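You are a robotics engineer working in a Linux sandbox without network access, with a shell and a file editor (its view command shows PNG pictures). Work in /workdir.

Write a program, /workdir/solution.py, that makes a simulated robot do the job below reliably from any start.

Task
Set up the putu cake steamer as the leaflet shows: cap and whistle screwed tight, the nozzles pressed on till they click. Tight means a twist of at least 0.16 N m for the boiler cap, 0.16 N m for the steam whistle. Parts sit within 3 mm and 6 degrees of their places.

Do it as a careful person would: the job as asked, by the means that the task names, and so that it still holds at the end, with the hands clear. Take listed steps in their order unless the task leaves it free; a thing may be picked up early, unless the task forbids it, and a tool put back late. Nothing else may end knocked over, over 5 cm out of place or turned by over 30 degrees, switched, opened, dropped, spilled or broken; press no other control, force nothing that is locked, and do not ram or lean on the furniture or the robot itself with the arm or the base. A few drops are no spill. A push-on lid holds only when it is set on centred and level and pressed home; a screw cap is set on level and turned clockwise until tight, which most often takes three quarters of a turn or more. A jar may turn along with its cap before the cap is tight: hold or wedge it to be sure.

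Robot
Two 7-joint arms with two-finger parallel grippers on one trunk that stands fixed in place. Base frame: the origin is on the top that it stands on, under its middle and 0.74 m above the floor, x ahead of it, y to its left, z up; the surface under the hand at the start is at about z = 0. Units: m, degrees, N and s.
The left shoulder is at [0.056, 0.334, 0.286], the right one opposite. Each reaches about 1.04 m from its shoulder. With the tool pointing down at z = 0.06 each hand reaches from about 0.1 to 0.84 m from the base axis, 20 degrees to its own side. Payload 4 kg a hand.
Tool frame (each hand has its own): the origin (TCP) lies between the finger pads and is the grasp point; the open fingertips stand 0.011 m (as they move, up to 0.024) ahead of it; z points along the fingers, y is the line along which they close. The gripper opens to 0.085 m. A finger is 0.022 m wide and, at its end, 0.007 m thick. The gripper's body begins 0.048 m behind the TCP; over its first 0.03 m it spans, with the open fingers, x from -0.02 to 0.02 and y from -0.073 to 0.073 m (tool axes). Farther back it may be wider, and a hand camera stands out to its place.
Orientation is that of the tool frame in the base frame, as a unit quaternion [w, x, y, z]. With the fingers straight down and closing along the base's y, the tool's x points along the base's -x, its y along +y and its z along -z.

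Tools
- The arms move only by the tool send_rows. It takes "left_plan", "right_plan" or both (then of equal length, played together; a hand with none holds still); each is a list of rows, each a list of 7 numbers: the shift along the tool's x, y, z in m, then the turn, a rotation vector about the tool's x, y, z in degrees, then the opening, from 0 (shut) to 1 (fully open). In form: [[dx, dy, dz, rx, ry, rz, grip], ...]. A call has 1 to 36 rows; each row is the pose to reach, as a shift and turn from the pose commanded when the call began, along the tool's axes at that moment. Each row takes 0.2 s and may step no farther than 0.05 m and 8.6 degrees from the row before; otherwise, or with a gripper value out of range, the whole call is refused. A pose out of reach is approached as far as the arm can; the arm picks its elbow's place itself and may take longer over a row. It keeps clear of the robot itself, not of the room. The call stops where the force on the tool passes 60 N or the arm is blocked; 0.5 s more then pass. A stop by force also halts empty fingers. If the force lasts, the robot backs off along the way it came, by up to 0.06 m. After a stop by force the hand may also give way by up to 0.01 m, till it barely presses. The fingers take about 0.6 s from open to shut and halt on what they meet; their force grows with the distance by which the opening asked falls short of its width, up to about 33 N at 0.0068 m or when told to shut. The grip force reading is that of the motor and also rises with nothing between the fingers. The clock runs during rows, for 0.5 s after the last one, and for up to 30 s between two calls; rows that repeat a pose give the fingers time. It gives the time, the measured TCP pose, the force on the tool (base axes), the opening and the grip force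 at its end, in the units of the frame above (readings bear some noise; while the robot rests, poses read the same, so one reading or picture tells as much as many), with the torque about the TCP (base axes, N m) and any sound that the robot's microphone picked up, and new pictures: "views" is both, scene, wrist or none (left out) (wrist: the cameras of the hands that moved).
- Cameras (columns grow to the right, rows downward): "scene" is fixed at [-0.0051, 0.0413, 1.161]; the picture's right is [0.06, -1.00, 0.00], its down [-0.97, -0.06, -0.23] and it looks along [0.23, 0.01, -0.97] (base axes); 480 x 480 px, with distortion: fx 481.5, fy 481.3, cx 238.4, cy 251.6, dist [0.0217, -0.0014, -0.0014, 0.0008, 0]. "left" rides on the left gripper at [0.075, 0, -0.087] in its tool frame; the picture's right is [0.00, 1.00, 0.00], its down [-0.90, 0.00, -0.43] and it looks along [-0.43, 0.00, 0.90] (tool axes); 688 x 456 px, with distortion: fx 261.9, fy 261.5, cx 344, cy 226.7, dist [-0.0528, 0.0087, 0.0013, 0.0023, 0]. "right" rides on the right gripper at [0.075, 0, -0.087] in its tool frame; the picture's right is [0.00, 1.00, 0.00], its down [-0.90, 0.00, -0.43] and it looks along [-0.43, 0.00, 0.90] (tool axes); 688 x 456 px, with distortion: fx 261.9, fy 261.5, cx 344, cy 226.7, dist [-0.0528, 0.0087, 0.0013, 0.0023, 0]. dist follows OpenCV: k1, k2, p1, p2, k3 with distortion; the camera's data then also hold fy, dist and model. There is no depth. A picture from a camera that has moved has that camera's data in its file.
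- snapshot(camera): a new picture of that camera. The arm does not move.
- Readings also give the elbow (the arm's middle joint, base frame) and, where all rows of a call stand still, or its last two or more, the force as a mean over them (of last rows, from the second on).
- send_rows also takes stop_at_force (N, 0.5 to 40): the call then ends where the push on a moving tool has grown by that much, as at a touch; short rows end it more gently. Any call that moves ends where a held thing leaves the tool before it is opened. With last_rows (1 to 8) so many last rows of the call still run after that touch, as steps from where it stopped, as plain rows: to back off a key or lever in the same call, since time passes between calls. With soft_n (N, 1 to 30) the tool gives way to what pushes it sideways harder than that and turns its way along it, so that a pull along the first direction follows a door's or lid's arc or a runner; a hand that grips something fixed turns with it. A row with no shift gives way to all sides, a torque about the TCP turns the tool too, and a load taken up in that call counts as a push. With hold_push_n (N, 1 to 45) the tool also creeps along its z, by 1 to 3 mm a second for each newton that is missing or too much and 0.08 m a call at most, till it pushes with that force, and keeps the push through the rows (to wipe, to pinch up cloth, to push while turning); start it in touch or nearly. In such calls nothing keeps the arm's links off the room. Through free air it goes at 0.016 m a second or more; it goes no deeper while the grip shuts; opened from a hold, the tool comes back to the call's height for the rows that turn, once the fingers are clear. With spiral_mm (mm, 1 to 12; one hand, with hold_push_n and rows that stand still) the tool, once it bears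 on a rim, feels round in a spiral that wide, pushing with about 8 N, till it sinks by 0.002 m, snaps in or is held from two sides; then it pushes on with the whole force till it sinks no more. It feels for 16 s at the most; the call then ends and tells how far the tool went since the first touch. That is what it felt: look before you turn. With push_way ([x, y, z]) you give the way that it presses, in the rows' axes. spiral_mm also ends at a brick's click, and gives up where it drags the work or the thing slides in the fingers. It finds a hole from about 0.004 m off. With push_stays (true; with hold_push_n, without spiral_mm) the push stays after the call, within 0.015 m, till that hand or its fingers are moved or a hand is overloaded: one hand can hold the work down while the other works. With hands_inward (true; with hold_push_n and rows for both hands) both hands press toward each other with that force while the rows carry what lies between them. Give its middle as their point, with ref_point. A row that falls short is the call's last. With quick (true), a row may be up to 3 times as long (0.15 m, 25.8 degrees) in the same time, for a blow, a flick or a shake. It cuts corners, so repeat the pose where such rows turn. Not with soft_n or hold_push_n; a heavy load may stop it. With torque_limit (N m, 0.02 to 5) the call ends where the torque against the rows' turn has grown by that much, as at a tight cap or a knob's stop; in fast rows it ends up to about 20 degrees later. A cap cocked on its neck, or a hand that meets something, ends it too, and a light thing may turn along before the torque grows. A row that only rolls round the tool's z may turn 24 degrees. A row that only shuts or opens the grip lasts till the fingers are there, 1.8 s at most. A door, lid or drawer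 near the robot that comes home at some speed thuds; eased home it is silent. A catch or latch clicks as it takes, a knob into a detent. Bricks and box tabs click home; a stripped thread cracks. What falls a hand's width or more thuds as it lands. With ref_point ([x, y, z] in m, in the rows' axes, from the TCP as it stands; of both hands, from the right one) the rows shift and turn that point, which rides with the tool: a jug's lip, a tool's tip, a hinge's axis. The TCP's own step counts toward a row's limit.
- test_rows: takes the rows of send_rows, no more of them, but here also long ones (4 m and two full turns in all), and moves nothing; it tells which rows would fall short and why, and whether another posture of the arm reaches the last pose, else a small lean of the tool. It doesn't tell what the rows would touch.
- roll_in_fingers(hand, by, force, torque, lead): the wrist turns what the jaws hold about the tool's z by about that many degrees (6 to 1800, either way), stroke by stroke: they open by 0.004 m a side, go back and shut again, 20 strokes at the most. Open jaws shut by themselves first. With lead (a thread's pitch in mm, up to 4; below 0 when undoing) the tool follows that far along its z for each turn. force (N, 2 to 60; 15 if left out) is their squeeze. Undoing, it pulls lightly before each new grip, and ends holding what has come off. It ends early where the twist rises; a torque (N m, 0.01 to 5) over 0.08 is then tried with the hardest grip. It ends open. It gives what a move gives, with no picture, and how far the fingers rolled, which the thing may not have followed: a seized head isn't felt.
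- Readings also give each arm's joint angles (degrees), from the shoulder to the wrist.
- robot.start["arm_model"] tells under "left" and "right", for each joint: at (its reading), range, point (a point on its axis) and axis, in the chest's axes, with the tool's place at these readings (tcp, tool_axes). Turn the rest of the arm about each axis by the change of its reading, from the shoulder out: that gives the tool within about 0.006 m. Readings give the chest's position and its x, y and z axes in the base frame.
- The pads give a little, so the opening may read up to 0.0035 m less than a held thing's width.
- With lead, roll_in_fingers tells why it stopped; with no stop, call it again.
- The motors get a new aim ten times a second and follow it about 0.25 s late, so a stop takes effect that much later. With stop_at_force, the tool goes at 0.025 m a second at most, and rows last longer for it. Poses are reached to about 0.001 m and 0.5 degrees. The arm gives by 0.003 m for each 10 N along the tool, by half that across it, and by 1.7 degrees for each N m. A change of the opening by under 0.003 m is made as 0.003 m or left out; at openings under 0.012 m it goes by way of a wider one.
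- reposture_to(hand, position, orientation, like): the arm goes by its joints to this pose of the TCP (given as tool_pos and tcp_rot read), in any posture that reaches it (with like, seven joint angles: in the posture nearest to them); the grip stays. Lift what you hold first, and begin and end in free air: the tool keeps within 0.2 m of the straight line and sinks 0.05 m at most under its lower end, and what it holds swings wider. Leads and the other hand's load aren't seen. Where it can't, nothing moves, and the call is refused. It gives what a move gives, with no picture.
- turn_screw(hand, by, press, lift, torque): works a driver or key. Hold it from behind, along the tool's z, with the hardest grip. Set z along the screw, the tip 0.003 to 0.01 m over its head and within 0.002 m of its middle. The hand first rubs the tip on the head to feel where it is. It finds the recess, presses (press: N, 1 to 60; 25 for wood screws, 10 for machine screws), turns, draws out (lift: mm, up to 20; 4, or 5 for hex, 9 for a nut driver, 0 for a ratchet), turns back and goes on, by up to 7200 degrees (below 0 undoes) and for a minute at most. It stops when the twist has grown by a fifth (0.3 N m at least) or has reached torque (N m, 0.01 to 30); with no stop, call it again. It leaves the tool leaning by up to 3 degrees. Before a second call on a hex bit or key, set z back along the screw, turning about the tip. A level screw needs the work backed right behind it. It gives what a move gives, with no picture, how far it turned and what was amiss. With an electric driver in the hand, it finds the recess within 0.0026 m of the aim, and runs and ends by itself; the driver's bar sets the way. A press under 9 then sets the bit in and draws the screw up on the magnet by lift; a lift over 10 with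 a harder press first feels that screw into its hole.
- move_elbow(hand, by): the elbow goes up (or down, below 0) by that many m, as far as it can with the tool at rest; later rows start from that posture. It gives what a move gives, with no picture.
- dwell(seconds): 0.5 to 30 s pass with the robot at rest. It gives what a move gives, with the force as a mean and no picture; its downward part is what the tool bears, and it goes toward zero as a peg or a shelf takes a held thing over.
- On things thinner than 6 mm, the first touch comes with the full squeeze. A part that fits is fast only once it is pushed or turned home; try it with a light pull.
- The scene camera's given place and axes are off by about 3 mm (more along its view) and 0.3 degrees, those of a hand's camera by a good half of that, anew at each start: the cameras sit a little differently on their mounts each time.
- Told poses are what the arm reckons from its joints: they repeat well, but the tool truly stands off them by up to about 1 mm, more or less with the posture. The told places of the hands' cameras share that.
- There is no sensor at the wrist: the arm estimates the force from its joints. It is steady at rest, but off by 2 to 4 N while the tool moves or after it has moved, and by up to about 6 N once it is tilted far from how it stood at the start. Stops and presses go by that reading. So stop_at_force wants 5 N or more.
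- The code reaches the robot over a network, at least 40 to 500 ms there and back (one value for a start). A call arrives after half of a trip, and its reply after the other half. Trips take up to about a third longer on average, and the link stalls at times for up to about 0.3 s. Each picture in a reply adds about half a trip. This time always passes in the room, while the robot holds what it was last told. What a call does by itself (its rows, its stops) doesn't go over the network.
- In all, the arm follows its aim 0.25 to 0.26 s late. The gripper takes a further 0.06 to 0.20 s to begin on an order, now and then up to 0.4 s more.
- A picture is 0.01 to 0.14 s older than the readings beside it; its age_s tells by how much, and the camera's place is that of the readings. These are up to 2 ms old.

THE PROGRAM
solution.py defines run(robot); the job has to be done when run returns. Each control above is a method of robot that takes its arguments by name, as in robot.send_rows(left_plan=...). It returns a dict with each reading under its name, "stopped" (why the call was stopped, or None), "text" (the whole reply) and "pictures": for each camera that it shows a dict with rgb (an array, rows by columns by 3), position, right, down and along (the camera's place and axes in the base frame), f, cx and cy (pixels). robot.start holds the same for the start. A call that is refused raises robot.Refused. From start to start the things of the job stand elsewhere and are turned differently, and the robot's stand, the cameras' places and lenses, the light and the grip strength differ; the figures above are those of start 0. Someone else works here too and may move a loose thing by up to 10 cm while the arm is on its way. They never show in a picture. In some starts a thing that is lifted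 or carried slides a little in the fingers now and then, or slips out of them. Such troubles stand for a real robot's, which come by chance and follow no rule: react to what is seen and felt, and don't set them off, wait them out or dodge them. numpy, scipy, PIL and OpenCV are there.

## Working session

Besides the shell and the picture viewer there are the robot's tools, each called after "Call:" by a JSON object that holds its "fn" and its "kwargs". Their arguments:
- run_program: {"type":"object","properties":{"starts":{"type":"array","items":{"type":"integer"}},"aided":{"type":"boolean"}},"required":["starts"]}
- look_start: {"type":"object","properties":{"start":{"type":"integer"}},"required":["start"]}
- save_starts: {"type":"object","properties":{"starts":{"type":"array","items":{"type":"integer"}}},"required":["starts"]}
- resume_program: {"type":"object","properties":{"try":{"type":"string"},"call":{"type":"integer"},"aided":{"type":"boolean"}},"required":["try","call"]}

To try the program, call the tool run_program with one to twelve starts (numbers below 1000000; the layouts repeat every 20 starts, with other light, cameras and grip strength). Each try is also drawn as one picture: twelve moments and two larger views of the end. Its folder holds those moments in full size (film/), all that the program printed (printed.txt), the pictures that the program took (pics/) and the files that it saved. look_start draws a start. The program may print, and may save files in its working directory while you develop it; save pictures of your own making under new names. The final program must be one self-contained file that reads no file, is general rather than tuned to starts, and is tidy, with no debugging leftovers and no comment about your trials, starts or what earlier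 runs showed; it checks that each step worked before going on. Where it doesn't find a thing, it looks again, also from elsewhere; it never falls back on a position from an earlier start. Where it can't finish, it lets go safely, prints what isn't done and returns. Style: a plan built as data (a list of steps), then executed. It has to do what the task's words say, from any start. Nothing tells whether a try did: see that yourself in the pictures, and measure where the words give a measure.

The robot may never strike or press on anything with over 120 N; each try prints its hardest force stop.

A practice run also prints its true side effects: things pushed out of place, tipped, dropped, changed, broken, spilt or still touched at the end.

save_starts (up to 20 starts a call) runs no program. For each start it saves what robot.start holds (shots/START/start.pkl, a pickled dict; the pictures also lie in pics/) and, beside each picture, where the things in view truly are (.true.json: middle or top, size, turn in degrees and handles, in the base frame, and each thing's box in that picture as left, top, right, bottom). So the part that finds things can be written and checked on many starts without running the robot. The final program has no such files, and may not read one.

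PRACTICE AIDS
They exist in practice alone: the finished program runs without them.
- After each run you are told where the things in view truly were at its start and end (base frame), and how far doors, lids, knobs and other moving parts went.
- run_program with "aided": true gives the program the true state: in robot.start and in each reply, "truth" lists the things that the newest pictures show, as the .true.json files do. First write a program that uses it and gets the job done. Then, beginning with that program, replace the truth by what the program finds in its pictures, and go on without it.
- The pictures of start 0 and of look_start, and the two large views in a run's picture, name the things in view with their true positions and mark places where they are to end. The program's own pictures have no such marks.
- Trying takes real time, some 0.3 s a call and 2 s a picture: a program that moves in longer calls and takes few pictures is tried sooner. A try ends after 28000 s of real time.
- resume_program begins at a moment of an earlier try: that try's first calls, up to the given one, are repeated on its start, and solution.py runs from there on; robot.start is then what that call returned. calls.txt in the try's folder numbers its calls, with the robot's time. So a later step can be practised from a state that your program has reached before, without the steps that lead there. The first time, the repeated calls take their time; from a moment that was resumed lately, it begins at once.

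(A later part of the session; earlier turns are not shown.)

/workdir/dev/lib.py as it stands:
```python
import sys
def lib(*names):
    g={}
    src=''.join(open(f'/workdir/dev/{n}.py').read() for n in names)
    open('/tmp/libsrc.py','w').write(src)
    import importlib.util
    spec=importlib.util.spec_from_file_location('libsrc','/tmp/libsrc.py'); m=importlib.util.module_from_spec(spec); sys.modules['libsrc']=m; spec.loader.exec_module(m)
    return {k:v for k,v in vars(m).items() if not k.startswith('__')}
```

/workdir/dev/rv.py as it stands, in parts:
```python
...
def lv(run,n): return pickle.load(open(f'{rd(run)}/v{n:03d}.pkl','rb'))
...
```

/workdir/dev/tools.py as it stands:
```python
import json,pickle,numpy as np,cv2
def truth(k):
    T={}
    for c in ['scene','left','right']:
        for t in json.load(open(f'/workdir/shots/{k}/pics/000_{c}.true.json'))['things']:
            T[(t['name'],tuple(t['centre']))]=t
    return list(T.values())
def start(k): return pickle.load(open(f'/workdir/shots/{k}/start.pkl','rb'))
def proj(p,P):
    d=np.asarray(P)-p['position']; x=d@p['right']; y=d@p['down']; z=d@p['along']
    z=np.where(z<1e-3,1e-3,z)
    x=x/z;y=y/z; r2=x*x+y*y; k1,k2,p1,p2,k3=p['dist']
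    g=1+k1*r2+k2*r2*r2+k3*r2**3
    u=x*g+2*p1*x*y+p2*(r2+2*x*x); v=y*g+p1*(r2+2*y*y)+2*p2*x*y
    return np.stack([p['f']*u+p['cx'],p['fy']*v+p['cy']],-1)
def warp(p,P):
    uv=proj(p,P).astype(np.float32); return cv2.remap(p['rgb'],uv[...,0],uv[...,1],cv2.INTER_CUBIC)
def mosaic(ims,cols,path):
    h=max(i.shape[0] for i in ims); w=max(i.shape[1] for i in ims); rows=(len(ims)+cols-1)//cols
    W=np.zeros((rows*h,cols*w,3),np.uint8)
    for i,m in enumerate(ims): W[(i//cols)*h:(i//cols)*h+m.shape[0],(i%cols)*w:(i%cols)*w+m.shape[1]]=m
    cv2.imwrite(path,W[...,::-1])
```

```bash
cd /workdir/dev; cat m7_job.py
```

```text
# ---------------------------------------------------------------- the plan

@dataclass
class Step:
    """One part to fit. Heights are those of its base: when it is set on, and when it is fast."""
    kind: Kind
    socket: str
    fastening: str
    seat: float
    home: float

    def __str__(self):
        return f"{self.kind.name} on the {self.socket}"


STUBS = ["stub 1", "stub 2", "stub 3", "stub 4"]
PLAN = [
    Step(CAP, "neck", "thread", 0.128, 0.123),
    Step(WHISTLE, "stud", "thread", 0.124, 0.119),
    *[Step(NOZZLE, stub, "click", 0.115, 0.115) for stub in STUBS],
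    *[Step(DISC, stub, "loose", 0.137, 0.137) for stub in STUBS],
    *[Step(GREEN_TUBE, stub, "loose", 0.137, 0.137) for stub in STUBS[0::2]],
    *[Step(YELLOW_TUBE, stub, "loose", 0.137, 0.137) for stub in STUBS[1::2]],
]
# Where the cameras go to look over the table, and to look further for what is still missing.
LOOKOUTS = [(0.37, 0.28, 0.38), (0.24, 0.27, 0.35), (0.33, -0.02, 0.38), (0.37, -0.28, 0.37), (0.21, -0.28, 0.34)]
FURTHER_LOOKOUTS = [(0.3, 0.4, 0.36), (0.16, 0.12, 0.36), (0.16, -0.12, 0.36), (0.25, -0.48, 0.34),
                    (0.5, -0.1, 0.38), (0.52, -0.42, 0.36)]
SHELF = (0.0, 0.03, BOILER_TOP)     # free spot on the boiler where a part is put down for a new grip
TWIST, STROKE, PITCH_MM, MOST_STROKES = 0.35, 120, 1.7, 24
CLICK_FORCE, PIN_FORCE, PULL_FORCE = 35, 40, 17
LIFT, PULL_SECONDS = 0.095, 900
TRIES = 8


# ---------------------------------------------------------------- choosing how to take and to put

YAWS = np.arange(0, 360, 15)
LEANS = (0, 12, 24, 35, 45, 55, -14, -28)
LYING_LEANS = np.arange(-40, 65, 8)
COMFORTABLE, REGRIP_COST = 7.0, 6.0


@dataclass
class Way:
    """A hand's way from a posture in free air to a pose at the work."""
    hand: Hand
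    posture: np.ndarray
    position: np.ndarray
    frame: np.ndarray
    cost: float
    thing: Thing = None
    to_shelf: bool = False


def cheapest(ways):
    return min((way for way in ways if way), key=lambda way: way.cost, default=None)


def best_way(hand, options, poses, extra=0.0, **details):
    if len(options.which) == 0:
        return None
    costs = options.costs + extra + travel_cost(options.postures, hand.posture)
    for posture in hand.barred:
        costs += 5 * (np.abs(options.postures - posture).max(1) < 0.5)
    i = costs.argmin()
    if np.isinf(costs[i]):
        return None
    return Way(hand, options.postures[i], poses[0][options.which[i]], poses[1][options.which[i]], costs[i], **details)


def grip_width(thing):
    return 2 * thing.kind.solid.radius_at(thing.grip[0])


def grip_poses(thing, floor, leans):
    """Tool poses that hold the thing with the fingers closing square to its axis, and the lean of each."""
    (height, depth), width = thing.grip, grip_width(thing)
    yaws = YAWS if thing.stands else np.degrees(np.arctan2(thing.axis[1], thing.axis[0])) + np.array([0, 180])
    yaws, leans, rolls = (a.ravel() for a in np.meshgrid(yaws, leans, [0] if thing.stands else [0, -16, 16]))
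    frames, tip = axis_turns(thing.axis, np.radians(rolls)) @ tool_frame(yaws, leans), fingertip(width)
    on_pad = np.c_[-0.006 * np.clip(leans / 15, -1, 1), 0 * leans, np.full(len(leans), tip - depth)]
    positions = thing.origin + thing.axis * height - np.einsum("nij,nj->ni", frames, on_pad)
    lowest = positions[:, 2] + tip * frames[:, 2, 2] - np.abs(frames[:, 2, :2]) @ [0.011, (width + GRIP_PLAY) / 2 + 0.007]
    return positions + np.outer(np.maximum(floor + 0.0015 - lowest, 0), UP), frames, leans


def held_pose(thing, position, frame):
    """The thing in the tool frame, once the fingers have centred it."""
    held = thing.seen_from(position, frame)
    axis = unit(held.axis * [1, 0, 1])
    return Thing(thing.kind, (held.origin + (held.axis - axis) * thing.grip[0]) * [1, 0, 1], axis)


def put_poses(held, spot, tilt, yaws):
    """Tool poses at which the held part rests on the spot with this tilt, and the lean of each."""
    poses = []
    for signed_tilt in {tilt, -tilt}:
        lean = (np.degrees(np.arctan2(held.axis[0], -held.axis[2])) + signed_tilt + 180) % 360 - 180
        frame = tool_frame(0, lean)
        frame = turn_between(frame @ held.axis, turn([0, 1, 0], signed_tilt) @ UP) @ frame
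        poses += [(turn(UP, yaw) @ frame, lean) for yaw in yaws]
    frames, leans = (np.array(a) for a in zip(*poses))
    return resting(held.kind, spot, tilt).middle - frames @ held.middle, frames, leans


def put_options(hand, held, width, step, shelf_tilt=None):
    """How the hand can put a held part on its socket or, with a tilt given, down on the shelf."""
    room, direct = hand.room, shelf_tilt is None
    spot = room.on_boiler(*SOCKETS[step.socket][1], step.seat) if direct else room.on_boiler(*SHELF)
    positions, frames, leans = put_poses(held, spot, shelf_tilt or 0, yaw_of(hand.frame) + YAWS)
    aside = np.cross(frames[:, :, 1], UP) * np.clip(0.04 + 0.0008 * leans, 0.01, 0.075)[:, None]
    above = UP * max(0.05, room.top() - spot[2] + 0.014)
    path = [(positions + offset, frames) for offset in (0, above / 2, above, above + aside)]
    options = hand.options(path, width + GRIP_PLAY, [step.socket] if direct else [])
    options.costs += (leans[options.which] / 45) ** 2 + (0 if direct else REGRIP_COST + shelf_tilt / 25)
    return options, (positions, frames)


def way_to_put(hand, step):
    def way(tilt):
        return best_way(hand, *put_options(hand, hand.held, hand.gap, step, tilt), to_shelf=tilt is not None)

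    direct = way(None)
    if direct and direct.cost < COMFORTABLE:
        return direct
    return cheapest([direct] + [way(tilt) for tilt in step.kind.rests if tilt <= 100])


def ways_to_take(hand, thing, step, shelf_tilts, failures):
    """The best grip for each lean, reckoned together with putting the part where it has to go."""
    width = grip_width(thing)
    positions, frames, leans = grip_poses(thing, thing.lowest, LEANS if thing.stands else LYING_LEANS)
    takes = hand.options([(positions + UP * rise, frames) for rise in (0, LIFT / 2, LIFT)], width + GRIP_PLAY, [thing])
    takes.costs += 5 * np.abs(frames[takes.which, 2, 1])
    for position, frame in failures:
        alike = np.linalg.norm(positions - position, axis=1) < 0.02
        takes.costs += 4 * (alike & (np.abs(frames[:, :, 1] @ frame[:, 1]) > 0.9))[takes.which]
    groups = np.array([np.round(np.arctan2(*(thing.axis @ frame)[[0, 2]]), 1) for frame in frames])
    groups = (leans if thing.stands else groups + 10 * leans)[takes.which]
    for group, tilt in product(np.unique(groups), shelf_tilts):
        chosen = groups == group
        first = takes.which[chosen][0]
        puts, _ = put_options(hand, held_pose(thing, positions[first], frames[first]), width, step, tilt)
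        if len(puts.which):
            onward = (puts.costs + travel_cost(takes.postures[chosen][:, None], puts.postures)).min(1)
            options = Options(takes.which[chosen], takes.postures[chosen], takes.costs[chosen])
            yield best_way(hand, options, (positions, frames), onward + (leans[first] / 45) ** 2, thing=thing)


def way_to_take(hands, things, step, failures):
    best = None
    for shelf_tilts in ([None], [tilt for tilt in step.kind.rests if tilt <= 100]):
        for thing in things:
            best = cheapest([best] + [way for hand in hands
                                      for way in ways_to_take(hand, thing, step, shelf_tilts, failures)])
            if best and best.cost < COMFORTABLE:
                return best
    return best


def way_to_turn(hands, thing, socket):
    """An upright grip on a part that sits on its thread, with room for a whole stroke."""
    positions, frames, _ = grip_poses(thing, 0, [0])
    path = [(positions, frames @ turn(UP, roll)) for roll in np.linspace(STROKE, 0, 7)]
    path.append((positions + UP * LIFT, frames))
    return cheapest(best_way(hand, hand.options(path, grip_width(thing) + GRIP_PLAY, [socket]),
                             (positions, frames), thing=thing) for hand in hands)


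def way_to_press(hand, thing, tray):
    """The best way to set the shut fingers on a tray so that it stays flat while a part is pulled off it."""
    spots, pulled = grid(0.03, 0.12, 0.12, 0), (thing.middle - tray[0]) @ tray[1]
    bearing = (PIN_FORCE * spots - PULL_FORCE * pulled) / (PIN_FORCE - PULL_FORCE)
    steady = (TRAY_HALF - np.abs(bearing[:, :2])).min(1)
    frames = tool_frame(*(a.ravel() for a in np.meshgrid(YAWS[::2], (0, 20, -20, 38))))
    spot, frame = (a.ravel() for a in np.meshgrid(np.flatnonzero(steady > 0), range(len(frames))))
    frames = frames[frame]
    positions = (tray[0] + spots[spot] @ tray[1].T - frames[:, :, 2] * fingertip(0)
                 + np.outer(TRAY_FLOOR + 0.011 * np.abs(frames[:, 2, 0]), UP))
    options = hand.options([(positions + UP * rise, frames) for rise in (0, LIFT)], 0)
    return best_way(hand, options, (positions, frames), 4 * np.exp(-steady[spot[options.which]] / 0.03))


def way_to_pin(hands, thing, step, tray):
    """A way to hold a tray down that leaves the other hand room to take a part off it."""
    plans = []
    for take in filter(None, (way for hand in hands for way in ways_to_take(hand, thing, step, [None], []))):
        hand = take.hand
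        gripping = hand.arm.follow(take.posture[None], take.position[None], take.frame[None], 8)[0][0]
        hand.post = np.vstack([hand.bulk(posture, grip_width(thing) + GRIP_PLAY) + [0, 0, 0, 0.02]
                               for posture in (take.posture, gripping)])
        pin = way_to_press(hand.other, thing, tray)
        hand.post = None
        if pin:
            plans.append(replace(pin, cost=pin.cost + take.cost))
    return cheapest(plans)


def way_to_look(hands, eye, yaws):
    frames = tool_frame(*(a.ravel() for a in np.meshgrid(yaws, (8, 16, 25))))
    poses = np.asarray(eye) - frames @ CAMERA_IN_TOOL, frames
    return cheapest(best_way(hand, hand.options([poses], FULL_GAP), poses, 3.0 * (eye[1] * hand.arm.shoulder[1] < 0))
                    for hand in hands)


# ---------------------------------------------------------------- doing the job

class Job:
    def __init__(self, robot):
        self.robot, self.room = robot, Room()
        self.hands = [Hand(name, robot, self.room) for name in HANDS]
        self.hands[0].other, self.hands[1].other = self.hands[::-1]
        self.failed_grips, self.lost = [], []
        self.target, self.socket_offset = None, NOWHERE

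    @property
    def holder(self):
        return next((hand for hand in self.hands if hand.held), None)

    # ------------------------------------------------------------ looking

    def look_from(self, eye, yaws=(-35, -20, 0, 20, 35, 160, 180, 200)):
        """A hand and its view from this place, or None if no camera gets there."""
        way = way_to_look([hand for hand in self.hands if not hand.held and hand.post is None], eye, yaws)
        if way is None:
            return None
        try:
            way.hand.set_gap(FULL_GAP)
            way.hand.travel(way.posture)
        except StepFailed:
            return None
        return way.hand, way.hand.look()

    def survey(self):
        """Looks over the table, calibrates the cameras and finds what stands on it."""
        start = self.robot.start
        shots = [(hand, View(start["pictures"][hand.name], hand.gap, hand.mount)) for hand in self.hands
                 if hand.name in start["pictures"]]
        shots += filter(None, map(self.look_from, LOOKOUTS))
        for hand in self.hands:
            own = [view for shooter, view in shots if shooter is hand and view.gap > FULL_GAP - 0.002]
            hand.mount = find_mount(own) if own else hand.mount
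        views, room = [view for _, view in shots], self.room
        room.leaflet = find_leaflet(views) or room.leaflet
        for name, normal, stretch in (("left", LEVEL[1], (0.05, 0.42)), ("back", LEVEL[0], (-0.4, 0.0))):
            room.walls[name] = find_wall(views, normal, stretch) or room.walls[name]
        self.seek_boiler(views)
        room.trays = find_trays(views, room)
        for kind in sorted(dict.fromkeys(step.kind for step in PLAN), key=lambda kind: -kind.solid.height):
            count = sum(step.kind is kind for step in PLAN)
            room.loose += find_parts(views, room, kind, kind.rests[:1])[:count]

    def seek_boiler(self, views):
        eyes = [(0.3, y, 0.4) for y in (0.0, 0.15, -0.15)] + FURTHER_LOOKOUTS
        while not (pose := find_boiler(views, self.room)):
            if not eyes:
                raise StepFailed("the boiler was not found")
            shot = self.look_from(eyes.pop(0))
            views = views[-2:] + ([shot[1]] if shot else [])
        self.room.boiler = pose

    def follow_boiler(self, views, hidden=None):
        """Brings the boiler's pose up to date; tells whether the views show it at all."""
        pose, fit = fit_boiler(views, self.room, *self.room.boiler, hidden)
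        if fit.support < BOILER_SUPPORT or fit.count < 40:
            pose = find_boiler(views, self.room)
        if pose:
            self.room.boiler = pose
        return pose is not None

    def views_of(self, point, hand=None):
        """Views of a point: first the given hand's from where it is, then new ones from above."""
        if hand:
            yield hand.look()
        for offset in ((0.03, 0, 0), (-0.05, 0.06, 0.03), (-0.03, -0.08, 0.05)):
            if shot := self.look_from(point * [1, 1, 0] + UP * 0.36 + offset, YAWS):
                yield shot[1]

    def lose(self, thing):
        """Notes that a part is no longer where it was."""
        if thing in self.room.loose:
            self.room.loose.remove(thing)
        self.lost.append(thing)

    def review(self, view, target):
        """Brings the loose parts up to date with a view, for someone may have moved them."""
        room = self.room
        for thing in sorted(room.loose, key=lambda thing: thing is not target):
            hidden = room.hider([thing])
            if not shows(view, thing, hidden):
                continue
            seen, likeness = examine([view], thing, hidden, expected=True)
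            if likeness > LIKENESS:
                if thing is target:
                    thing.origin, thing.axis = self.settled(view, seen, hidden)
                continue
            room.loose.remove(thing)
            moved = find_parts([view], room, thing.kind, thing.kind.rests[:1])[:1]
            room.loose += moved or [thing]
            if thing is target and not moved:
                self.lose(thing)

    def settled(self, view, thing, hidden):
        """The thing's origin and axis, fitted again as resting flat on its floor if it seems to."""
        floor, tilt = self.room.floor(thing.middle), min(thing.kind.rests, key=lambda rest: abs(rest - thing.tilt))
        flat = resting(thing.kind, [*thing.middle[:2], floor], tilt, np.degrees(np.arctan2(*thing.axis[1::-1])))
        if abs(thing.lowest - floor) < 0.004 and abs(thing.tilt - tilt) < 4 and not self.room.catching_tray(thing):
            thing, _ = fit_thing([view], flat, (0.002, 0.002, 0.00003, 0.05, 0.05, 3), hidden)
        return thing.origin, thing.axis

    def find(self, kind, views):
        """Takes views until one shows a part of this kind that wasn't known; tells whether one did."""
        for view in views:
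            if found := find_parts([view], self.room, kind, kind.rests, (0.002, BOILER_TOP)):
                self.room.loose.append(found[0])
                return True
        return False

    def seek(self, kind):
        """The loose parts of a kind, after a search near the lost ones and, if need be, everywhere."""
        while self.lost:
            thing = self.lost.pop()
            self.find(thing.kind, self.views_of(thing.middle))
        if not any(thing.kind is kind for thing in self.room.loose):
            shots = (self.look_from(eye, YAWS) for eye in LOOKOUTS + FURTHER_LOOKOUTS)
            if not self.find(kind, (shot[1] for shot in shots if shot)):
                raise Hopeless(f"no {kind.name} was found")
        return [thing for thing in self.room.loose if thing.kind is kind]

    def expected(self, step, height):
        return Thing(step.kind, self.room.on_boiler(*SOCKETS[step.socket][1], height), UP)

    def check(self, hand, step, height):
        """Makes sure by pictures that the part stands on its socket; if not, it counts as lost."""
        for view in self.views_of(self.expected(step, height).middle, hand):
            self.follow_boiler([view])
            thing, hidden = self.expected(step, height), self.room.hider([step.socket])
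            seen, likeness = examine([view], thing, hidden, (0.002, 0.002, 0.001, 3, 3, 1), 0, expected=True)
            miss = seen.middle - thing.middle
            if likeness > LIKENESS and np.hypot(*miss[:2]) < 0.003 and abs(miss[2]) < 0.004 and seen.tilt < 6:
                return seen
        self.room.stacks[step.socket].pop()
        if likeness > LIKENESS:
            self.room.loose.append(seen)
        else:
            self.lose(thing)
        raise StepFailed(f"the {step} is not in its place")

    def measure_held(self, hand, view):
        """Fits the held part anew, as it may have slid in the fingers."""
        def placed(held):
            return held.carried(view.tcp, view.tool)

        shifts, guesses = grid(0.001, 0.012, 0, 0.012), []
        for pitch in range(-20, 21, 4):
            held = hand.held.nudged(np.array([0, 0, 0, 0, pitch, 0]))
            shift, score = best_shift([view], lambda _: [placed(held).body], shifts @ view.tool.T)
            guesses.append((score, held.nudged(np.r_[shift @ view.tool, 0, 0, 0])))
        fits = []
        for held, handicap in ((hand.held, 0.0), (max(guesses, key=lambda guess: guess[0])[1], 0.06)):
            fit = fit_edges([view], lambda values, _: [placed(held.nudged(values)).body],
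                            [0.001, 0.0003, 0.001, 0.5, 1.5, 0.5])
            fits.append((fit.support - handicap, held.nudged(fit.values)))
        support, held = max(fits, key=lambda fit: fit[0])
        if support > 0.2:
            sight = unit(held.middle - CAMERA_IN_TOOL)
            shift = held.middle - hand.held.middle
            aside = np.linalg.norm(shift - sight * (shift @ sight))
            up = UP @ view.tool
            weight = (np.eye(3) - np.outer(up, up)) / (0.001 + 0.3 * aside) ** 2 + np.outer(up, up) / (0.001 + 1.5 * aside) ** 2
            along = -(sight @ weight @ shift) / (sight @ weight @ sight + 1 / 0.004 ** 2)
            axis = held.axis if angle_between(held.axis, hand.held.axis) > 3.5 else hand.held.axis
            hand.held = Thing(held.kind, held.middle + sight * along - axis * held.kind.solid.height / 2, axis)

    def aim(self, hand, step):
        """Measures the held part and the socket that it is to go on."""
        views = [hand.look()]
        self.measure_held(hand, views[0])
        held = hand.held

        def hidden(view, points):
            return hidden_by([held.carried(view.tcp, view.tool).body], view, points)

        def socket_shown():
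            shape, origin, frame = self.room.fittings(step.socket)[-1]
            whole = len(shape.edges((views[-1].eye - origin) @ frame)[0])
            return len(visible_edges(views[-1], shape, origin, frame, hidden)[0]) > 0.7 * whole

        if not socket_shown():
            inward = np.sign((self.room.boiler[0] - hand.position) @ hand.frame[:, 1])
            hand.move(hand.position + hand.frame[:, 1] * inward * 0.04 + UP * 0.01)
            views.append(hand.look())
        if not self.follow_boiler(views, hidden):
            hand.rise(0.1)
            self.seek_boiler([hand.look()])
            raise StepFailed("the boiler was not where it had been")
        shape, origin, frame = self.room.fittings(step.socket)[-1]
        fit = fit_edges(views, lambda values, _: [(shape, origin + np.r_[values, 0], frame)], [0.0006] * 2,
                        hidden=hidden, reaches=(2, 1.5, 1.5))
        self.socket_offset = np.r_[fit.values, 0] * (fit.support > 0.3)

    # ------------------------------------------------------------ handling

    def approach(self, choose, observe, what):
        """Brings a hand to the start of the best way, looking and choosing anew until the choice stands."""
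        looked = None
        for _ in range(5):
            way = choose()
            if way is None:
                raise StepFailed(f"no hand can {what}")
            stands = looked and looked.hand is way.hand and np.linalg.norm(way.position - looked.position) < 0.02
            if way.thing:
                way.hand.set_gap(grip_width(way.thing) + GRIP_PLAY)
            way.hand.other.rest()
            if not stands or np.abs(way.posture - way.hand.posture).max() > 4 * SAME_POSTURE:
                way.hand.travel(way.posture)
            if stands:
                return way
            observe(way)
            looked = way
        raise StepFailed(f"things kept moving while trying to {what}")

    @contextmanager
    def tray_held(self, pin):
        """One hand holds a tray down meanwhile."""
        hand = pin.hand
        hand.other.rest()
        hand.set_gap(0)
        hand.travel(pin.posture)
        try:
            hand.move(pin.position - UP * 0.004, pin.frame, 0.005, stop_at_force=8)
            hand.post = hand.bulk() + [0, 0, 0, 0.008]
            yield
        finally:
            hand.post = None
            hand.line_up(pin.position + UP * LIFT, pin.frame)

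    def reach_down(self, way):
        """Lowers the open fingers round a part, by feel."""
        hand = way.hand
        hand.line_up(way.position + UP * LIFT, way.frame)
        for _ in range(2):
            hand.move(way.position, way.frame, 0.005, stop_at_force=8)
            if np.linalg.norm(hand.position - way.position) < 0.0035:
                return
        self.failed_grips.append((way.position, way.frame))
        hand.move(way.position + UP * LIFT)
        if way.thing in self.room.loose:
            self.lose(way.thing)
        raise StepFailed(f"something is in the way of the {way.thing.kind.name}")

    def take(self, step):
        """Takes a part for the step. One that is caught on a tray's rim comes last, with the tray held."""
        things = self.seek(step.kind)
        if all(map(self.room.catching_tray, things)):
            if pin := way_to_pin(self.hands, things[0], step, self.room.catching_tray(things[0])):
                with self.tray_held(pin):
                    return self.take_with([pin.hand.other], step)
        return self.take_with(self.hands, step)

    def take_with(self, hands, step):
        socket = self.expected(step, 0).origin

        def choose():
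            things = self.seek(step.kind)
            things = [thing for thing in things if not self.room.catching_tray(thing)] or things[:1]
            things.sort(key=lambda thing: (thing is not self.target, np.linalg.norm(thing.middle - socket)))
            return way_to_take(hands, things, step, self.failed_grips)

        def observe(way):
            self.target = way.thing
            self.review(way.hand.look(), way.thing)

        self.target = None
        way = self.approach(choose, observe, f"take the {step.kind.name}")
        self.reach_down(way)
        self.grip_and_lift(way)

    def grip_and_lift(self, way):
        hand, thing = way.hand, way.thing
        hand.set_gap(0)
        if abs(hand.gap - grip_width(thing)) > 0.004:
            self.failed_grips.append((way.position, way.frame))
            self.lose(thing)
            hand.set_gap(max(hand.gap, grip_width(thing)) + GRIP_PLAY)
            hand.rise(LIFT)
            raise StepFailed(f"the fingers missed the {thing.kind.name}")
        self.room.loose.remove(thing)
        hand.held = held_pose(thing, hand.position, hand.frame)
        hand.look()
        if hand.other.post is None:
            hand.rise(0.02, step=0.004)
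        else:
            self.ease_out(hand)
        hand.move(way.position + UP * LIFT)

    def ease_out(self, hand):
        """Pulls gently and steadily on a part that is caught on the held tray, until it comes free."""
        free = hand.position[2] + 0.025
        hand.other.push(-UP, PIN_FORCE, push_stays=True)
        for _ in range(PULL_SECONDS // 20):
            hand.push(UP, PULL_FORCE)
            if hand.position[2] > free:
                return
            hand.call("dwell", seconds=20)
        hand.let_go()
        raise Hopeless("a part is stuck fast on its tray")

    def put(self, hand, step):
        """Puts the held part on its socket or, if this grip doesn't allow that, down for a new grip."""
        way = self.approach(lambda: way_to_put(hand, step), lambda _: self.aim(hand, step), f"put the {step}")
        position = way.position + (0 if way.to_shelf else self.socket_offset)
        drop = 0.006 + (0 if way.to_shelf else self.room.top(step.socket) - step.seat)
        clear = UP * (hand.position[2] - position[2])
        hand.line_up(position + clear, way.frame)
        hand.line_up(position + UP * drop, way.frame)
        if way.to_shelf:
            hand.move(position - UP * 0.004, step=0.002, stop_at_force=6)
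            self.room.loose.append(hand.held.carried(hand.position, hand.frame))
        elif not (self.press_on if step.fastening == "click" else self.set_on)(hand, step, position):
            hand.move(position + clear)
            raise StepFailed(f"the {step} did not go home")
        hand.let_go()
        hand.rise(LIFT)
        if not way.to_shelf:
            self.room.stacks[step.socket].append((step.kind, step.seat))
            self.check(hand, step, step.seat)

    def set_on(self, hand, step, position):
        """Lowers the part over its socket; where it lands on the rim, it feels for the way in."""
        slack = min(0.004, (self.room.top(step.socket) - step.seat) / 2)
        hand.move(position - UP * 0.003, step=0.002, stop_at_force=6)
        if hand.position[2] > position[2] + slack:
            hand.push(-UP, 8, spiral_mm=4)
        return abs(hand.position[2] - position[2]) < slack + 0.001

    def press_on(self, hand, step, position):
        hand.heard = ""
        hand.push(-UP, CLICK_FORCE, spiral_mm=4)
        return "snap" in hand.heard or "click" in hand.heard

    def tighten(self, step):
        """Takes the part upright and turns it, stroke by stroke, until it bears the twist."""
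        def choose():
            return way_to_turn(self.hands, self.target, step.socket)

        def observe(way):
            seen = self.check(way.hand, step, step.seat)
            self.target = Thing(step.kind, np.r_[seen.origin[:2], step.seat], UP)

        self.target = self.expected(step, step.seat)
        way = self.approach(choose, observe, f"turn the {step}")
        hand = way.hand
        self.reach_down(way)
        for _ in range(MOST_STROKES):
            reply = hand.call("roll_in_fingers", hand=hand.name, by=STROKE, force=30, torque=TWIST, lead=PITCH_MM)
            hand.opening = min(hand.gap / FULL_GAP, 1.0)
            tight = "twist" in (reply["stopped"] or "")
            if reply["stopped"]:
                break
            hand.move(np.r_[way.position[:2], max(hand.position[2], way.position[2] + step.home - step.seat)], way.frame)
        hand.rise(LIFT)
        if not tight:
            raise StepFailed(f"the {step} did not get tight")
        self.room.stacks[step.socket][-1] = (step.kind, step.home)
        self.check(hand, step, step.home)

    def is_on(self, step):
        return any(kind is step.kind for kind, _ in self.room.stacks[step.socket])

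    def fit(self, step):
        """Carries out one step of the plan, and mends what goes wrong on the way."""
        for hand in self.hands:
            hand.barred.clear()
        for _ in range(TRIES):
            try:
                while not self.is_on(step):
                    if self.holder is None:
                        self.take(step)
                    self.put(self.holder, step)
                if step.fastening == "thread":
                    self.tighten(step)
                return
            except Dropped as drop:
                print(f"{drop}; looking for it")
                self.lose(drop.thing)
                drop.hand.withdraw(grip_width(drop.thing) + GRIP_PLAY)
            except Hopeless:
                raise
            except StepFailed as trouble:
                print(f"{trouble}; trying again")
        raise Hopeless(f"the {step} failed {TRIES} times")


def run(robot):
    job, left = Job(robot), list(PLAN)
    try:
        job.survey()
        while left:
            job.fit(left[0])
            left.pop(0)
    except StepFailed as trouble:
        print(f"Giving up: {trouble}.")
    for hand in job.hands:
        with suppress(StepFailed):
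            hand.rest()
    print("Not done: " + "; ".join(map(str, left)) if left else "The steamer is set up.")
```

```bash
cd /workdir/dev; cat dbg.py rv.py ex10.py slides.py; ls ../runs | tail -20; ls ../runs/023_start13 | head -30
```

```text
# ======== debugging wrapper
import pickle as _pk, time as _tm, traceback as _tb
_run = run
_log = open('log.txt', 'w', buffering=1)
_st = {'t': 0.0, 'n': 0, 'calls': 0, 'truth': None}
def L(*a):
    print(f"{_st['t']:6.1f} #{_st['calls']}", *[np.round(x, 4).tolist() if isinstance(x, (np.ndarray, np.floating, float)) else x for x in a], file=_log)
_print = print
class _Spy:
    def __init__(s, r): s.r = r; s.start = r.start; s.Refused = r.Refused
    def __getattr__(s, name):
        f = getattr(s.r, name)
        def g(**kw):
            try: rep = f(**kw)
            except s.r.Refused as e:
                L('REFUSED', name, str(e)[:200]); raise
            _st['t'] = rep.get('time', _st['t']); _st['calls'] += 1
            if rep.get('truth'): _st['truth'] = rep['truth']
            if name != 'snapshot':
                h = kw.get('hand') or ('left' if 'left_plan' in kw else 'right')
                o = {k: v for k, v in kw.items() if k in ('stop_at_force', 'hold_push_n', 'spiral_mm', 'by')}
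                ex = {k: v for k, v in rep.items() if not k.startswith(('left', 'right', 'chest', 'truth', 'text', 'pict', 'time', 'arm_')) and v}
                L('   ', name[:4], h[0], o or '', rep[h + '_tool_pos'], 'F', rep[h + '_wrist_force'], 'g', rep[h + '_finger_gap'], 'q', [round(v) for v in rep[h + '_joint angles']], str(ex).replace('stopped in row ', '').replace('; the commanded pose is now the measured one', '').replace('the force on the tool changed by as much as was asked', 'touch')[:300] if ex else '')
            else:
                _st['n'] += 1; _st['pic'] = rep['pictures'][kw['camera']]
            return rep
        return g
def _wrap(owner, name, show):
    f = getattr(owner, name) if isinstance(owner, type) else owner[name]
    def g(*a, **k):
        t0 = _tm.process_time()
        try: r = f(*a, **k)
        except StepFailed as e:
            L('FAIL', name, e); raise
        show(r, a, _tm.process_time() - t0)
        return r
    setattr(owner, name, g) if isinstance(owner, type) else owner.__setitem__(name, g)
def _th(t): return f"{t.kind.name} o={np.round(t.origin * 1000, 1).tolist()} a={np.round(t.axis, 3).tolist()}"
def _true(name, near):
    T = [t for t in _st['truth'] or [] if name.split()[0 if 'tube' in name else -1] in t['name'] and (name != 'boiler' or 'cap' not in t['name'])]
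    if not T: return ''
    t = min(T, key=lambda t: np.linalg.norm(np.array(t['centre'])[:2] - near[:2]))
    return f"TRUE err={np.round((near - t['centre']) * 1000, 1).tolist()} tilt={t['tilt']} yaw={t['yaw']}"
def _way(r, a, dt):
    if r is None: L('no way', round(dt, 1)); return
    L('way', r.hand.name, 'cost', round(float(r.cost), 1), 'yaw', round(yaw_of(r.frame)), 'lean', round(float(np.degrees(np.arctan2(r.frame[2, 0], -r.frame[2, 2])))), r.position, 'shelf' if r.to_shelf else '', _th(r.thing) if r.thing else '', _true(r.thing.kind.name, r.thing.middle) if r.thing else '', f'cpu {dt:.1f}')
for _n in ('way_to_take', 'way_to_put', 'way_to_turn', 'way_to_pin'): _wrap(globals(), _n, _way)
def _look(r, a, dt):
    h = a[0]; rm = h.room
    ser = lambda t: (t.kind.name, t.origin, t.axis)
    _pk.dump({'pic': _st['pic'], 'gap': h.gap, 'mount': h.mount, 'hand': h.name, 'truth': _st['truth'], 'held': h.held and ser(h.held), 'boiler': rm.boiler, 'trays': rm.trays,
              'loose': [ser(t) for t in rm.loose], 'stacks': {s: [(k.name, z) for k, z in v] for s, v in rm.stacks.items()}, 'leaflet': rm.leaflet[1:], 'walls': {k: w[0].middle[0] - 0.5 for k, w in rm.walls.items()}}, open(f"v{_st['n']:03d}.pkl", 'wb'))
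    L('look', _st['n'], h.name)
_wrap(Hand, 'look', _look)
_wrap(Job, 'survey', lambda r, a, dt: L('survey', f'cpu {dt:.1f}', len(a[0].room.loose), 'things', [np.round(h.mount * [1000, 1000, 1000, 1, 1, 1], 2).tolist() for h in a[0].hands]))
_wrap(Job, 'measure_held', lambda r, a, dt: L('held', _th(a[1].held), _true(a[1].held.kind.name, a[1].held.carried(a[2].tcp, a[2].tool).middle), f'cpu {dt:.1f}'))
_wrap(Job, 'take', lambda r, a, dt: L('took', _th(a[0].holder.held)))
_wrap(Job, 'aim', lambda r, a, dt: L('aim offset', a[0].socket_offset * 1000))
_wrap(Job, 'check', lambda r, a, dt: L('check ok', (r.middle - a[0].expected(a[2], a[3]).middle) * 1000, round(r.tilt, 1), _true(r.kind.name, r.middle)))
_wrap(Job, 'fit', lambda r, a, dt: L('DONE', a[1]))
for _n in ('put', 'tighten', 'seek', 'find'): _wrap(Job, _n, lambda r, a, dt: None)
_wrap(globals(), 'fit_boiler', lambda r, a, dt: len(a[0]) < 3 and L('boiler', r[0][0] * 1000, round(yaw_of(r[0][1]), 2), 'sup', round(r[1].support, 2), r[1].count, _true('boiler', r[0][0] + UP * 0.068)))
_ex = examine
def examine(*a, **k):
    r = _ex(*a, **k)
    if k.get('expected'): L('  examine', a[1].kind.name, np.round(r[0].middle[:2], 3), round(float(r[1]), 2), _true(r[0].kind.name, r[0].middle))
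    return r
_mh = Job.measure_held
def _mh2(s, hand, view):
    t = hand.held.carried(view.tcp, view.tool); L('dead', t.kind.name, 'tilt', round(t.tilt), _true(t.kind.name, t.middle), 'yaw', round(yaw_of(view.tool))); return _mh(s, hand, view)
Job.measure_held = _mh2
def run(robot):
    try: _run(_Spy(robot))
    except Exception:
        L(_tb.format_exc()); _print('CRASH', _tb.format_exc()[-300:])
"""Rebuild the state of a run at a saved view."""
from lib import lib
globals().update(lib('final'))
import pickle,numpy as np,cv2,glob,time
from tools import *
np.set_printoptions(precision=3,suppress=True,linewidth=200)
KN={k.name:k for k in (CAP,WHISTLE,NOZZLE,DISC,GREEN_TUBE,YELLOW_TUBE)}
def rd(run): return glob.glob(f'/workdir/runs/{run:03d}_start*')[0] if isinstance(run,int) else glob.glob(f'/workdir/runs/{run}*')[0]
def lv(run,n): return pickle.load(open(f'{rd(run)}/v{n:03d}.pkl','rb'))
def th(t): return Thing(KN[t[0]],t[1],t[2])
def room_of(d,room=None):
    room=room or Room(); room.boiler=d['boiler']; room.trays=d['trays']; room.loose=[th(t) for t in d['loose']]
    room.stacks={s:[(KN[k],z) for k,z in v] for s,v in d['stacks'].items()}; room.leaflet=(LEAFLET_BOARD,*d['leaflet'])
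    room.walls={'left':wall_body(LEVEL[1],d['walls']['left']),'back':wall_body(LEVEL[0],d['walls']['back'])}
    return room
def view_of(d,mount=None): return View(d['pic'],d['gap'],d['mount'] if mount is None else mount)
class R:
    def __init__(s,k): s.start=start(k%20)
def job_of(d,k=0):
    job=Job(R(k)); room_of(d,job.room)
    for h in job.hands: set_q(h,np.degrees(REST_POSTURE))
    return job
def set_q(h,q):
    h.posture=np.radians(q); h.position,h.frame=(a[0] for a in h.arm.forward(h.posture[None])[:2])
def draw(v,bodies,centre,half=45,scale=5,hidden=None):
    c=v.project(np.array(centre)); M=np.array([[scale,0,(half-c[0])*scale],[0,scale,(half-c[1])*scale]])
    im=cv2.warpAffine(v.rgb,M,(2*half*scale,)*2,flags=cv2.INTER_CUBIC); im=np.clip(im,0,255).astype(np.uint8)
    for sh,o,f in bodies:
        p,t=visible_edges(v,sh,o,f,hidden)
        if len(p):
            for q in v.project(o+p@f.T): cv2.circle(im,tuple(np.round((q-c+half)*scale).astype(int).tolist()),1,(255,0,255),-1)
    return im

def _exp(robot):
    job = Job(robot); room = job.room; job.survey()
    rng = np.random.default_rng(int(abs(room.boiler[0][0]) * 1e6))
    things = [t for t in room.loose if not room.catching_tray(t)]
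    order = sorted(things, key=lambda t: (t.kind.solid is TUBE, rng.random()))
    for t in order:
        if t not in room.loose: continue
        step = [s for s in PLAN if s.kind is t.kind][0]
        job.seek = lambda kind: [t] if t in room.loose else []
        try:
            job.take(step)
            hand = job.holder; mode = rng.choice(['low', 'low', 'way', 'boiler'])
            if mode == 'low': hand.rise(-rng.uniform(0, 0.06))
            else:
                way = way_to_put(hand, step); hand.other.rest(); route = hand.route(way.posture)
                if mode == 'way':
                    a = hand.posture; hand.swing_to(a + (route[0] - a) * rng.uniform(0.3, 0.7))
                else: hand.go_along(route)
            at = hand.held.carried(hand.position, hand.frame)
            hand.let_go(); hand.call('dwell', seconds=3)
        except Dropped as e:
            hand, at, mode = e.hand, e.thing, 'natural'
        except StepFailed as e:
            L('skip', e)
            if job.holder: job.holder.let_go()
            continue
        L('DROP', t.kind.name, mode, at.middle, round(at.tilt), 'first view', _st['n'] + 1)
        hand.withdraw(0.085); seen = {}
        for view in job.views_of(at.middle):
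            for x in _st['truth']:
                if t.kind.name.split()[0 if 'tube' in t.kind.name else -1] in x['name'] and x['name'] != 'steamer boiler':
                    c = np.array(x['centre'])
                    if all(np.linalg.norm(c[:2] - o.middle[:2]) > 0.012 for o in room.loose if o.kind is t.kind): seen[tuple(np.round(c, 2))] = x
        for x in seen.values():
            c = np.array(x['centre']); L('LANDED', t.kind.name, c, x['tilt'], 'moved', round(float(np.linalg.norm((c - at.middle)[:2])), 3))
            room.loose.append(Thing(t.kind, c - UP * t.kind.solid.height / 2, UP))
        if not seen: L('LANDED', t.kind.name, 'unseen')
def run(robot):
    try: _exp(_Spy(robot))
    except Exception: L(_tb.format_exc()); _print('CRASH', _tb.format_exc()[-300:])
"""True pose of held parts in the tool frame, at the grip picture and at later pictures."""
from rv import *
import sys,os
def rows(run):
    ref=None
    for f in sorted(glob.glob(rd(run)+'/v*.pkl')):
        d=pickle.load(open(f,'rb'))
        if not d['held']: ref=None; continue
        v=view_of(d); held=th(d['held']); w=held.carried(v.tcp,v.tool); name=held.kind.name
        T=[t for t in d['truth'] or [] if name.split()[0 if 'tube' in name else -1] in t['name']]
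        t=min(T,key=lambda t:np.linalg.norm(t['centre']-w.middle)) if T else None
        n=int(f[-7:-4])
        if t is None or np.linalg.norm(t['centre']-w.middle)>0.03: t=None
        true=t and (np.array(t['centre'])-v.tcp)@v.tool
        if ref is None: ref=(n,true,held,t and t['tilt']); continue
        yield ref,n,true,t,v,held,w
if __name__=='__main__':
  for run in sys.argv[1:]:
    for ref,n,true,t,v,held,w in rows(run):
        if t is None or ref[1] is None: continue
        s=(true-ref[1])*1000
        if np.linalg.norm(s)>2.2 or abs(t['tilt']-round(ref[2].carried(v.tcp,v.tool).tilt))>2:
            print(run,ref[0],n,held.kind.name,'slide',s.round(1),'down in tool',(-UP@v.tool).round(2),'tilt',ref[3],t['tilt'],'yaw',t['yaw'],'toolyaw',round(yaw_of(v.tool)),'gap',v.gap)
017_start1
017_start5
018_start1
018_start5
019_start1
020_start1
021_start1
021_start5
022_start2
022_start3
022_start4
022_start5
022_start6
022_start7
023_start10
023_start11
023_start12
023_start13
023_start14
023_start9
calls.txt
film
film.png
log.txt
pics
printed.txt
solution.py
v001.pkl
v002.pkl
v003.pkl
v004.pkl
v005.pkl
v006.pkl
v007.pkl
v008.pkl
v009.pkl
v010.pkl
v011.pkl
v012.pkl
v013.pkl
v014.pkl
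v015.pkl
v016.pkl
v017.pkl
v018.pkl
v019.pkl
v020.pkl
v021.pkl
v022.pkl
v023.pkl
```

```bash
cd /workdir/runs/023_start13; grep -n "DROP\|LANDED\|skip\|FAIL" log.txt | cut -c1-200; cat printed.txt | tail -5
```

```text
33:  57.3 #23 DROP steam nozzle way [0.3421, 0.3459, 0.155] 0 first view 8
42:  64.0 #31 LANDED steam nozzle [0.333, 0.315, 0.025] 50 moved 0.032
61:  85.7 #43 DROP boiler cap low [0.3414, 0.5085, 0.0649] 0 first view 13
70:  94.3 #51 LANDED boiler cap [0.343, 0.51, 0.012] 0 moved 0.002
91: 116.3 #63 DROP steam nozzle way [0.4171, 0.2637, 0.1289] 0 first view 18
100: 123.7 #71 LANDED steam nozzle [0.385, 0.263, 0.025] 50 moved 0.032
102: 123.7 #71 FAIL take no hand can take the steam nozzle
103: 123.7 #71 skip no hand can take the steam nozzle
122: 150.1 #84 DROP sieve disc way [0.2998, -0.2896, 0.154] 34 first view 23
131: 158.3 #92 LANDED sieve disc [0.304, -0.295, 0.01] 0 moved 0.007
150: 184.5 #105 DROP steam nozzle low [0.2357, 0.4103, 0.1016] 0 first view 28
159: 193.9 #113 LANDED steam nozzle [0.237, 0.41, 0.022] 0 moved 0.001
177: 217.6 #126 DROP sieve disc low [0.1241, -0.2691, 0.0683] 0 first view 33
187: 230.3 #135 LANDED sieve disc [0.123, -0.266, 0.006] 0 moved 0.003
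205: 257.9 #148 DROP steam whistle low [0.4348, 0.4709, 0.0605] 97 first view 38
214: 267.6 #156 LANDED steam whistle [0.353, 0.354, 0.015] 97 moved 0.143
236: 298.2 #170 DROP sieve disc boiler [0.3762, 0.1368, 0.1917] 0 first view 43
246: 310.0 #179 LANDED sieve disc [0.377, 0.137, 0.121] 0 moved 0.001
266: 337.6 #190 DROP sieve disc natural [0.5331, 0.131, 0.4757] 37 first view 48
275: 346.6 #198 LANDED sieve disc [0.563, -0.161, 0.006] 180 moved 0.294
276: 346.6 #198 LANDED sieve disc [0.499, -0.282, 0.01] 0 moved 0.414
290: 355.5 #202 FAIL take no hand can take the yellow tube
291: 355.5 #202 skip no hand can take the yellow tube
303: 365.7 #206 FAIL take no hand can take the green tube
304: 365.7 #206 skip no hand can take the green tube
316: 374.9 #209 FAIL take no hand can take the yellow tube
317: 374.9 #209 skip no hand can take the yellow tube
326: 384.1 #212 FAIL take no hand can take the green tube
327: 384.1 #212 skip no hand can take the green tube
```

View /workdir/runs/023_start13/film.png

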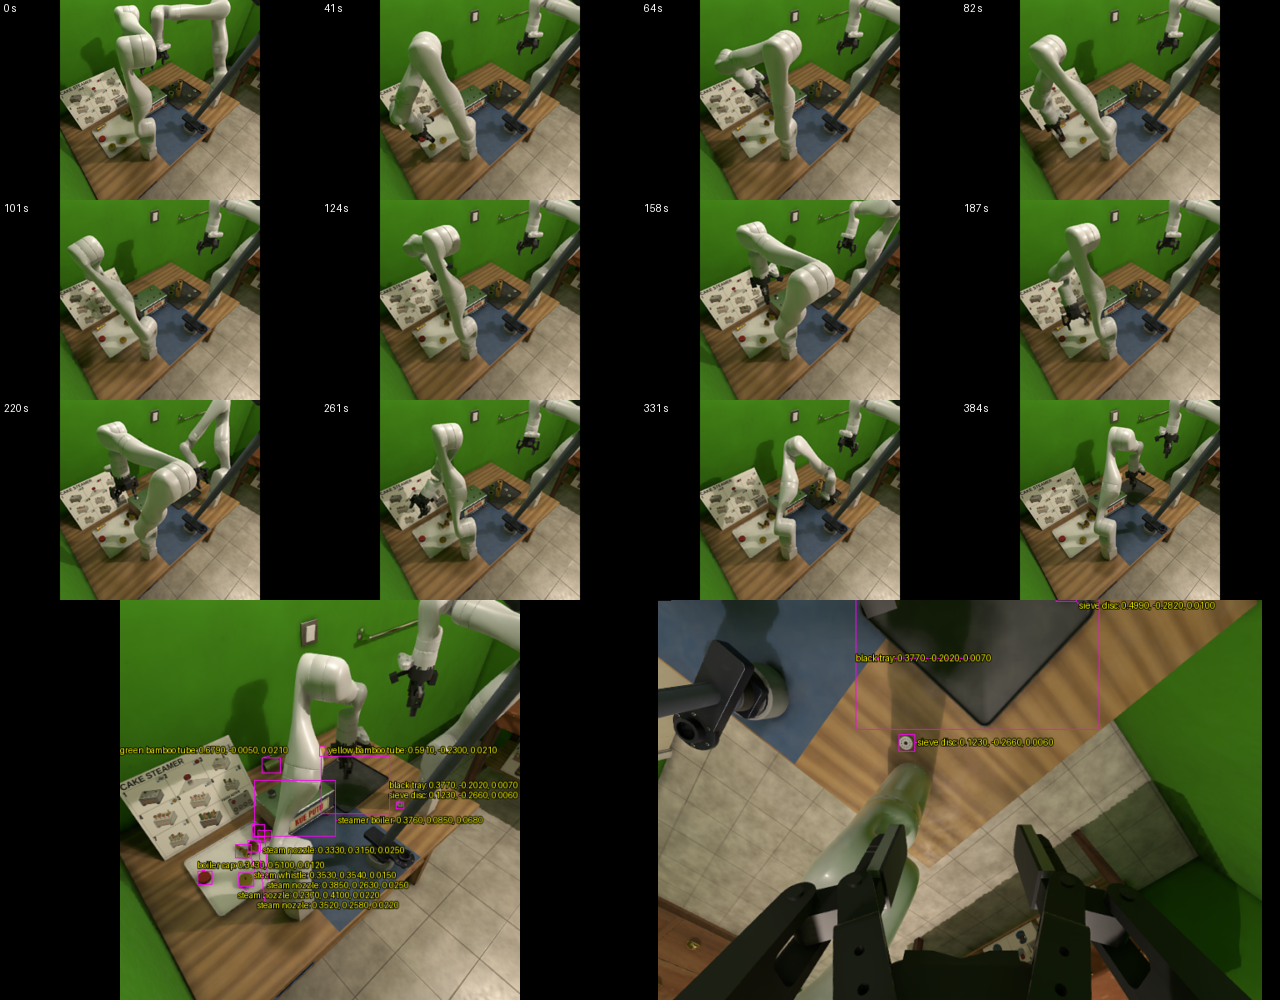

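```bash
cd /workdir/runs/023_start13; sed -n 246,266p log.txt | cut -c1-330
```

```text
 310.0 #179 LANDED sieve disc [0.377, 0.137, 0.121] 0 moved 0.001
 310.0 #179 way left cost 6.6 yaw -90 lean -14 [0.1637, -0.1885, 0.0265]  sieve disc o=[163.7, -188.0, -0.4] a=[-0.0, 0.001, 1.0] TRUE err=[-0.3, 1.0, -0.9] tilt=0 yaw=96.0 cpu 0.5
 311.7 #180     send l  [0.3302, 0.117, 0.3134] F [1.4, -1.0, 2.7] g 0.0485 q [27, 1, -7, 105, -6, 68, 43] 
 315.3 #181     repo l  [0.284, 0.1665, 0.3956] F [-1.1, -2.5, -1.2] g 0.0485 q [36, -5, 0, 95, 0, 90, 98] 
 318.8 #182     repo l  [0.164, -0.1886, 0.1212] F [-0.4, -0.1, -0.3] g 0.0485 q [45, 45, -53, 100, 50, 44, 152] 
 318.8 #183 look 46 left
 318.8 #183   examine sieve disc [0.164, -0.188] 0.65 TRUE err=[-0.5, 0.9, -0.7] tilt=0 yaw=96.0
 318.8 #183   examine green tube [0.314, -0.11] 0.67 TRUE err=[0.7, -0.4, -1.4] tilt=0 yaw=-44.0
 318.8 #183   examine yellow tube [0.305, -0.192] 0.71 TRUE err=[0.3, -0.6, -1.3] tilt=0 yaw=-68.0
 318.8 #183   examine sieve disc [0.123, -0.265] 0.56 TRUE err=[-0.5, 1.2, -0.1] tilt=0 yaw=-101.0
 318.8 #183 way left cost 5.3 yaw -90 lean -14 [0.1635, -0.1884, 0.0269]  sieve disc o=[163.5, -187.9, 0.0] a=[0.0, 0.0, 1.0] TRUE err=[-0.5, 1.1, -0.5] tilt=0 yaw=96.0 cpu 0.5
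 320.5 #184     send l  [0.164, -0.1887, 0.1222] F [1.3, 0.3, -0.8] g 0.0485 q [45, 45, -53, 100, 50, 45, 152] 
 325.0 #185     send l {'stop_at_force': 8} [0.1636, -0.1883, 0.027] F [0.4, -2.0, 2.2] g 0.0485 q [50, 52, -42, 104, 61, 33, 141] 
 330.6 #186     send l  [0.1647, -0.1889, 0.0295] F [0.7, 0.0, 5.0] g 0.0328 q [50, 52, -42, 103, 61, 33, 142] 
 330.6 #187 look 47 left
 332.5 #188     send l  [0.1632, -0.1885, 0.0455] F [1.1, -1.3, -2.5] g 0.0328 q [48, 51, -45, 103, 58, 35, 144] 
 334.0 #189     send l  [0.1625, -0.1879, 0.1222] F [-0.7, -0.4, -3.2] g 0.0355 q [44, 45, -54, 99, 49, 45, 152] 
 334.0 #189 took sieve disc o=[8.1, -0.0, 28.4] a=[-0.244, -0.0, -0.97]
 334.0 #189 way left cost 1.1 yaw 15 lean -14 [0.3355, 0.179, 0.1659]    cpu 0.0
 337.6 #190     repo l  [0.5211, 0.1382, 0.4952] F [1.5, -0.2, -1.4] g 0.0 q [24, -5, -5, 95, 16, 45, 118] 
 337.6 #190 DROP sieve disc natural [0.5331, 0.131, 0.4757] 37 first view 48
```

```bash
cd /workdir/dev; cat > /tmp/x.py <<'E'
from rv import *
ims=[]
for n in (46,47,48,49):
    d=lv('023_start13',n); ims.append(d['pic']['rgb'])
    print(n,[(t['name'],np.round(t['centre'],3).tolist(),t['tilt'],t['yaw']) for t in d['truth'] if 'tray' in t['name'] or 'tube' in t['name'] or 'disc' in t['name']])
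cv2.imwrite('/tmp/a.png',np.vstack([np.hstack(ims[:2]),np.hstack(ims[2:])])[...,::-1])
E
PYTHONPATH=. python /tmp/x.py
```

```text
Traceback (most recent call last):
  File "/tmp/x.py", line 1, in <module>
    from rv import *
  File "/workdir/dev/rv.py", line 3, in <module>
    globals().update(lib('final'))
                     ~~~^^^^^^^^^
  File "/workdir/dev/lib.py", line 7, in lib
    spec=importlib.util.spec_from_file_location('libsrc','/tmp/libsrc.py'); m=importlib.util.module_from_spec(spec); sys.modules['libsrc']=m; spec.loader.exec_module(m)
                                                                                                                                              ~~~~~~~~~~~~~~~~~~~~~~~^^^
  File "/tmp/libsrc.py", line 12, in <module>
    import cv2
ModuleNotFoundError: No module named 'cv2'
```

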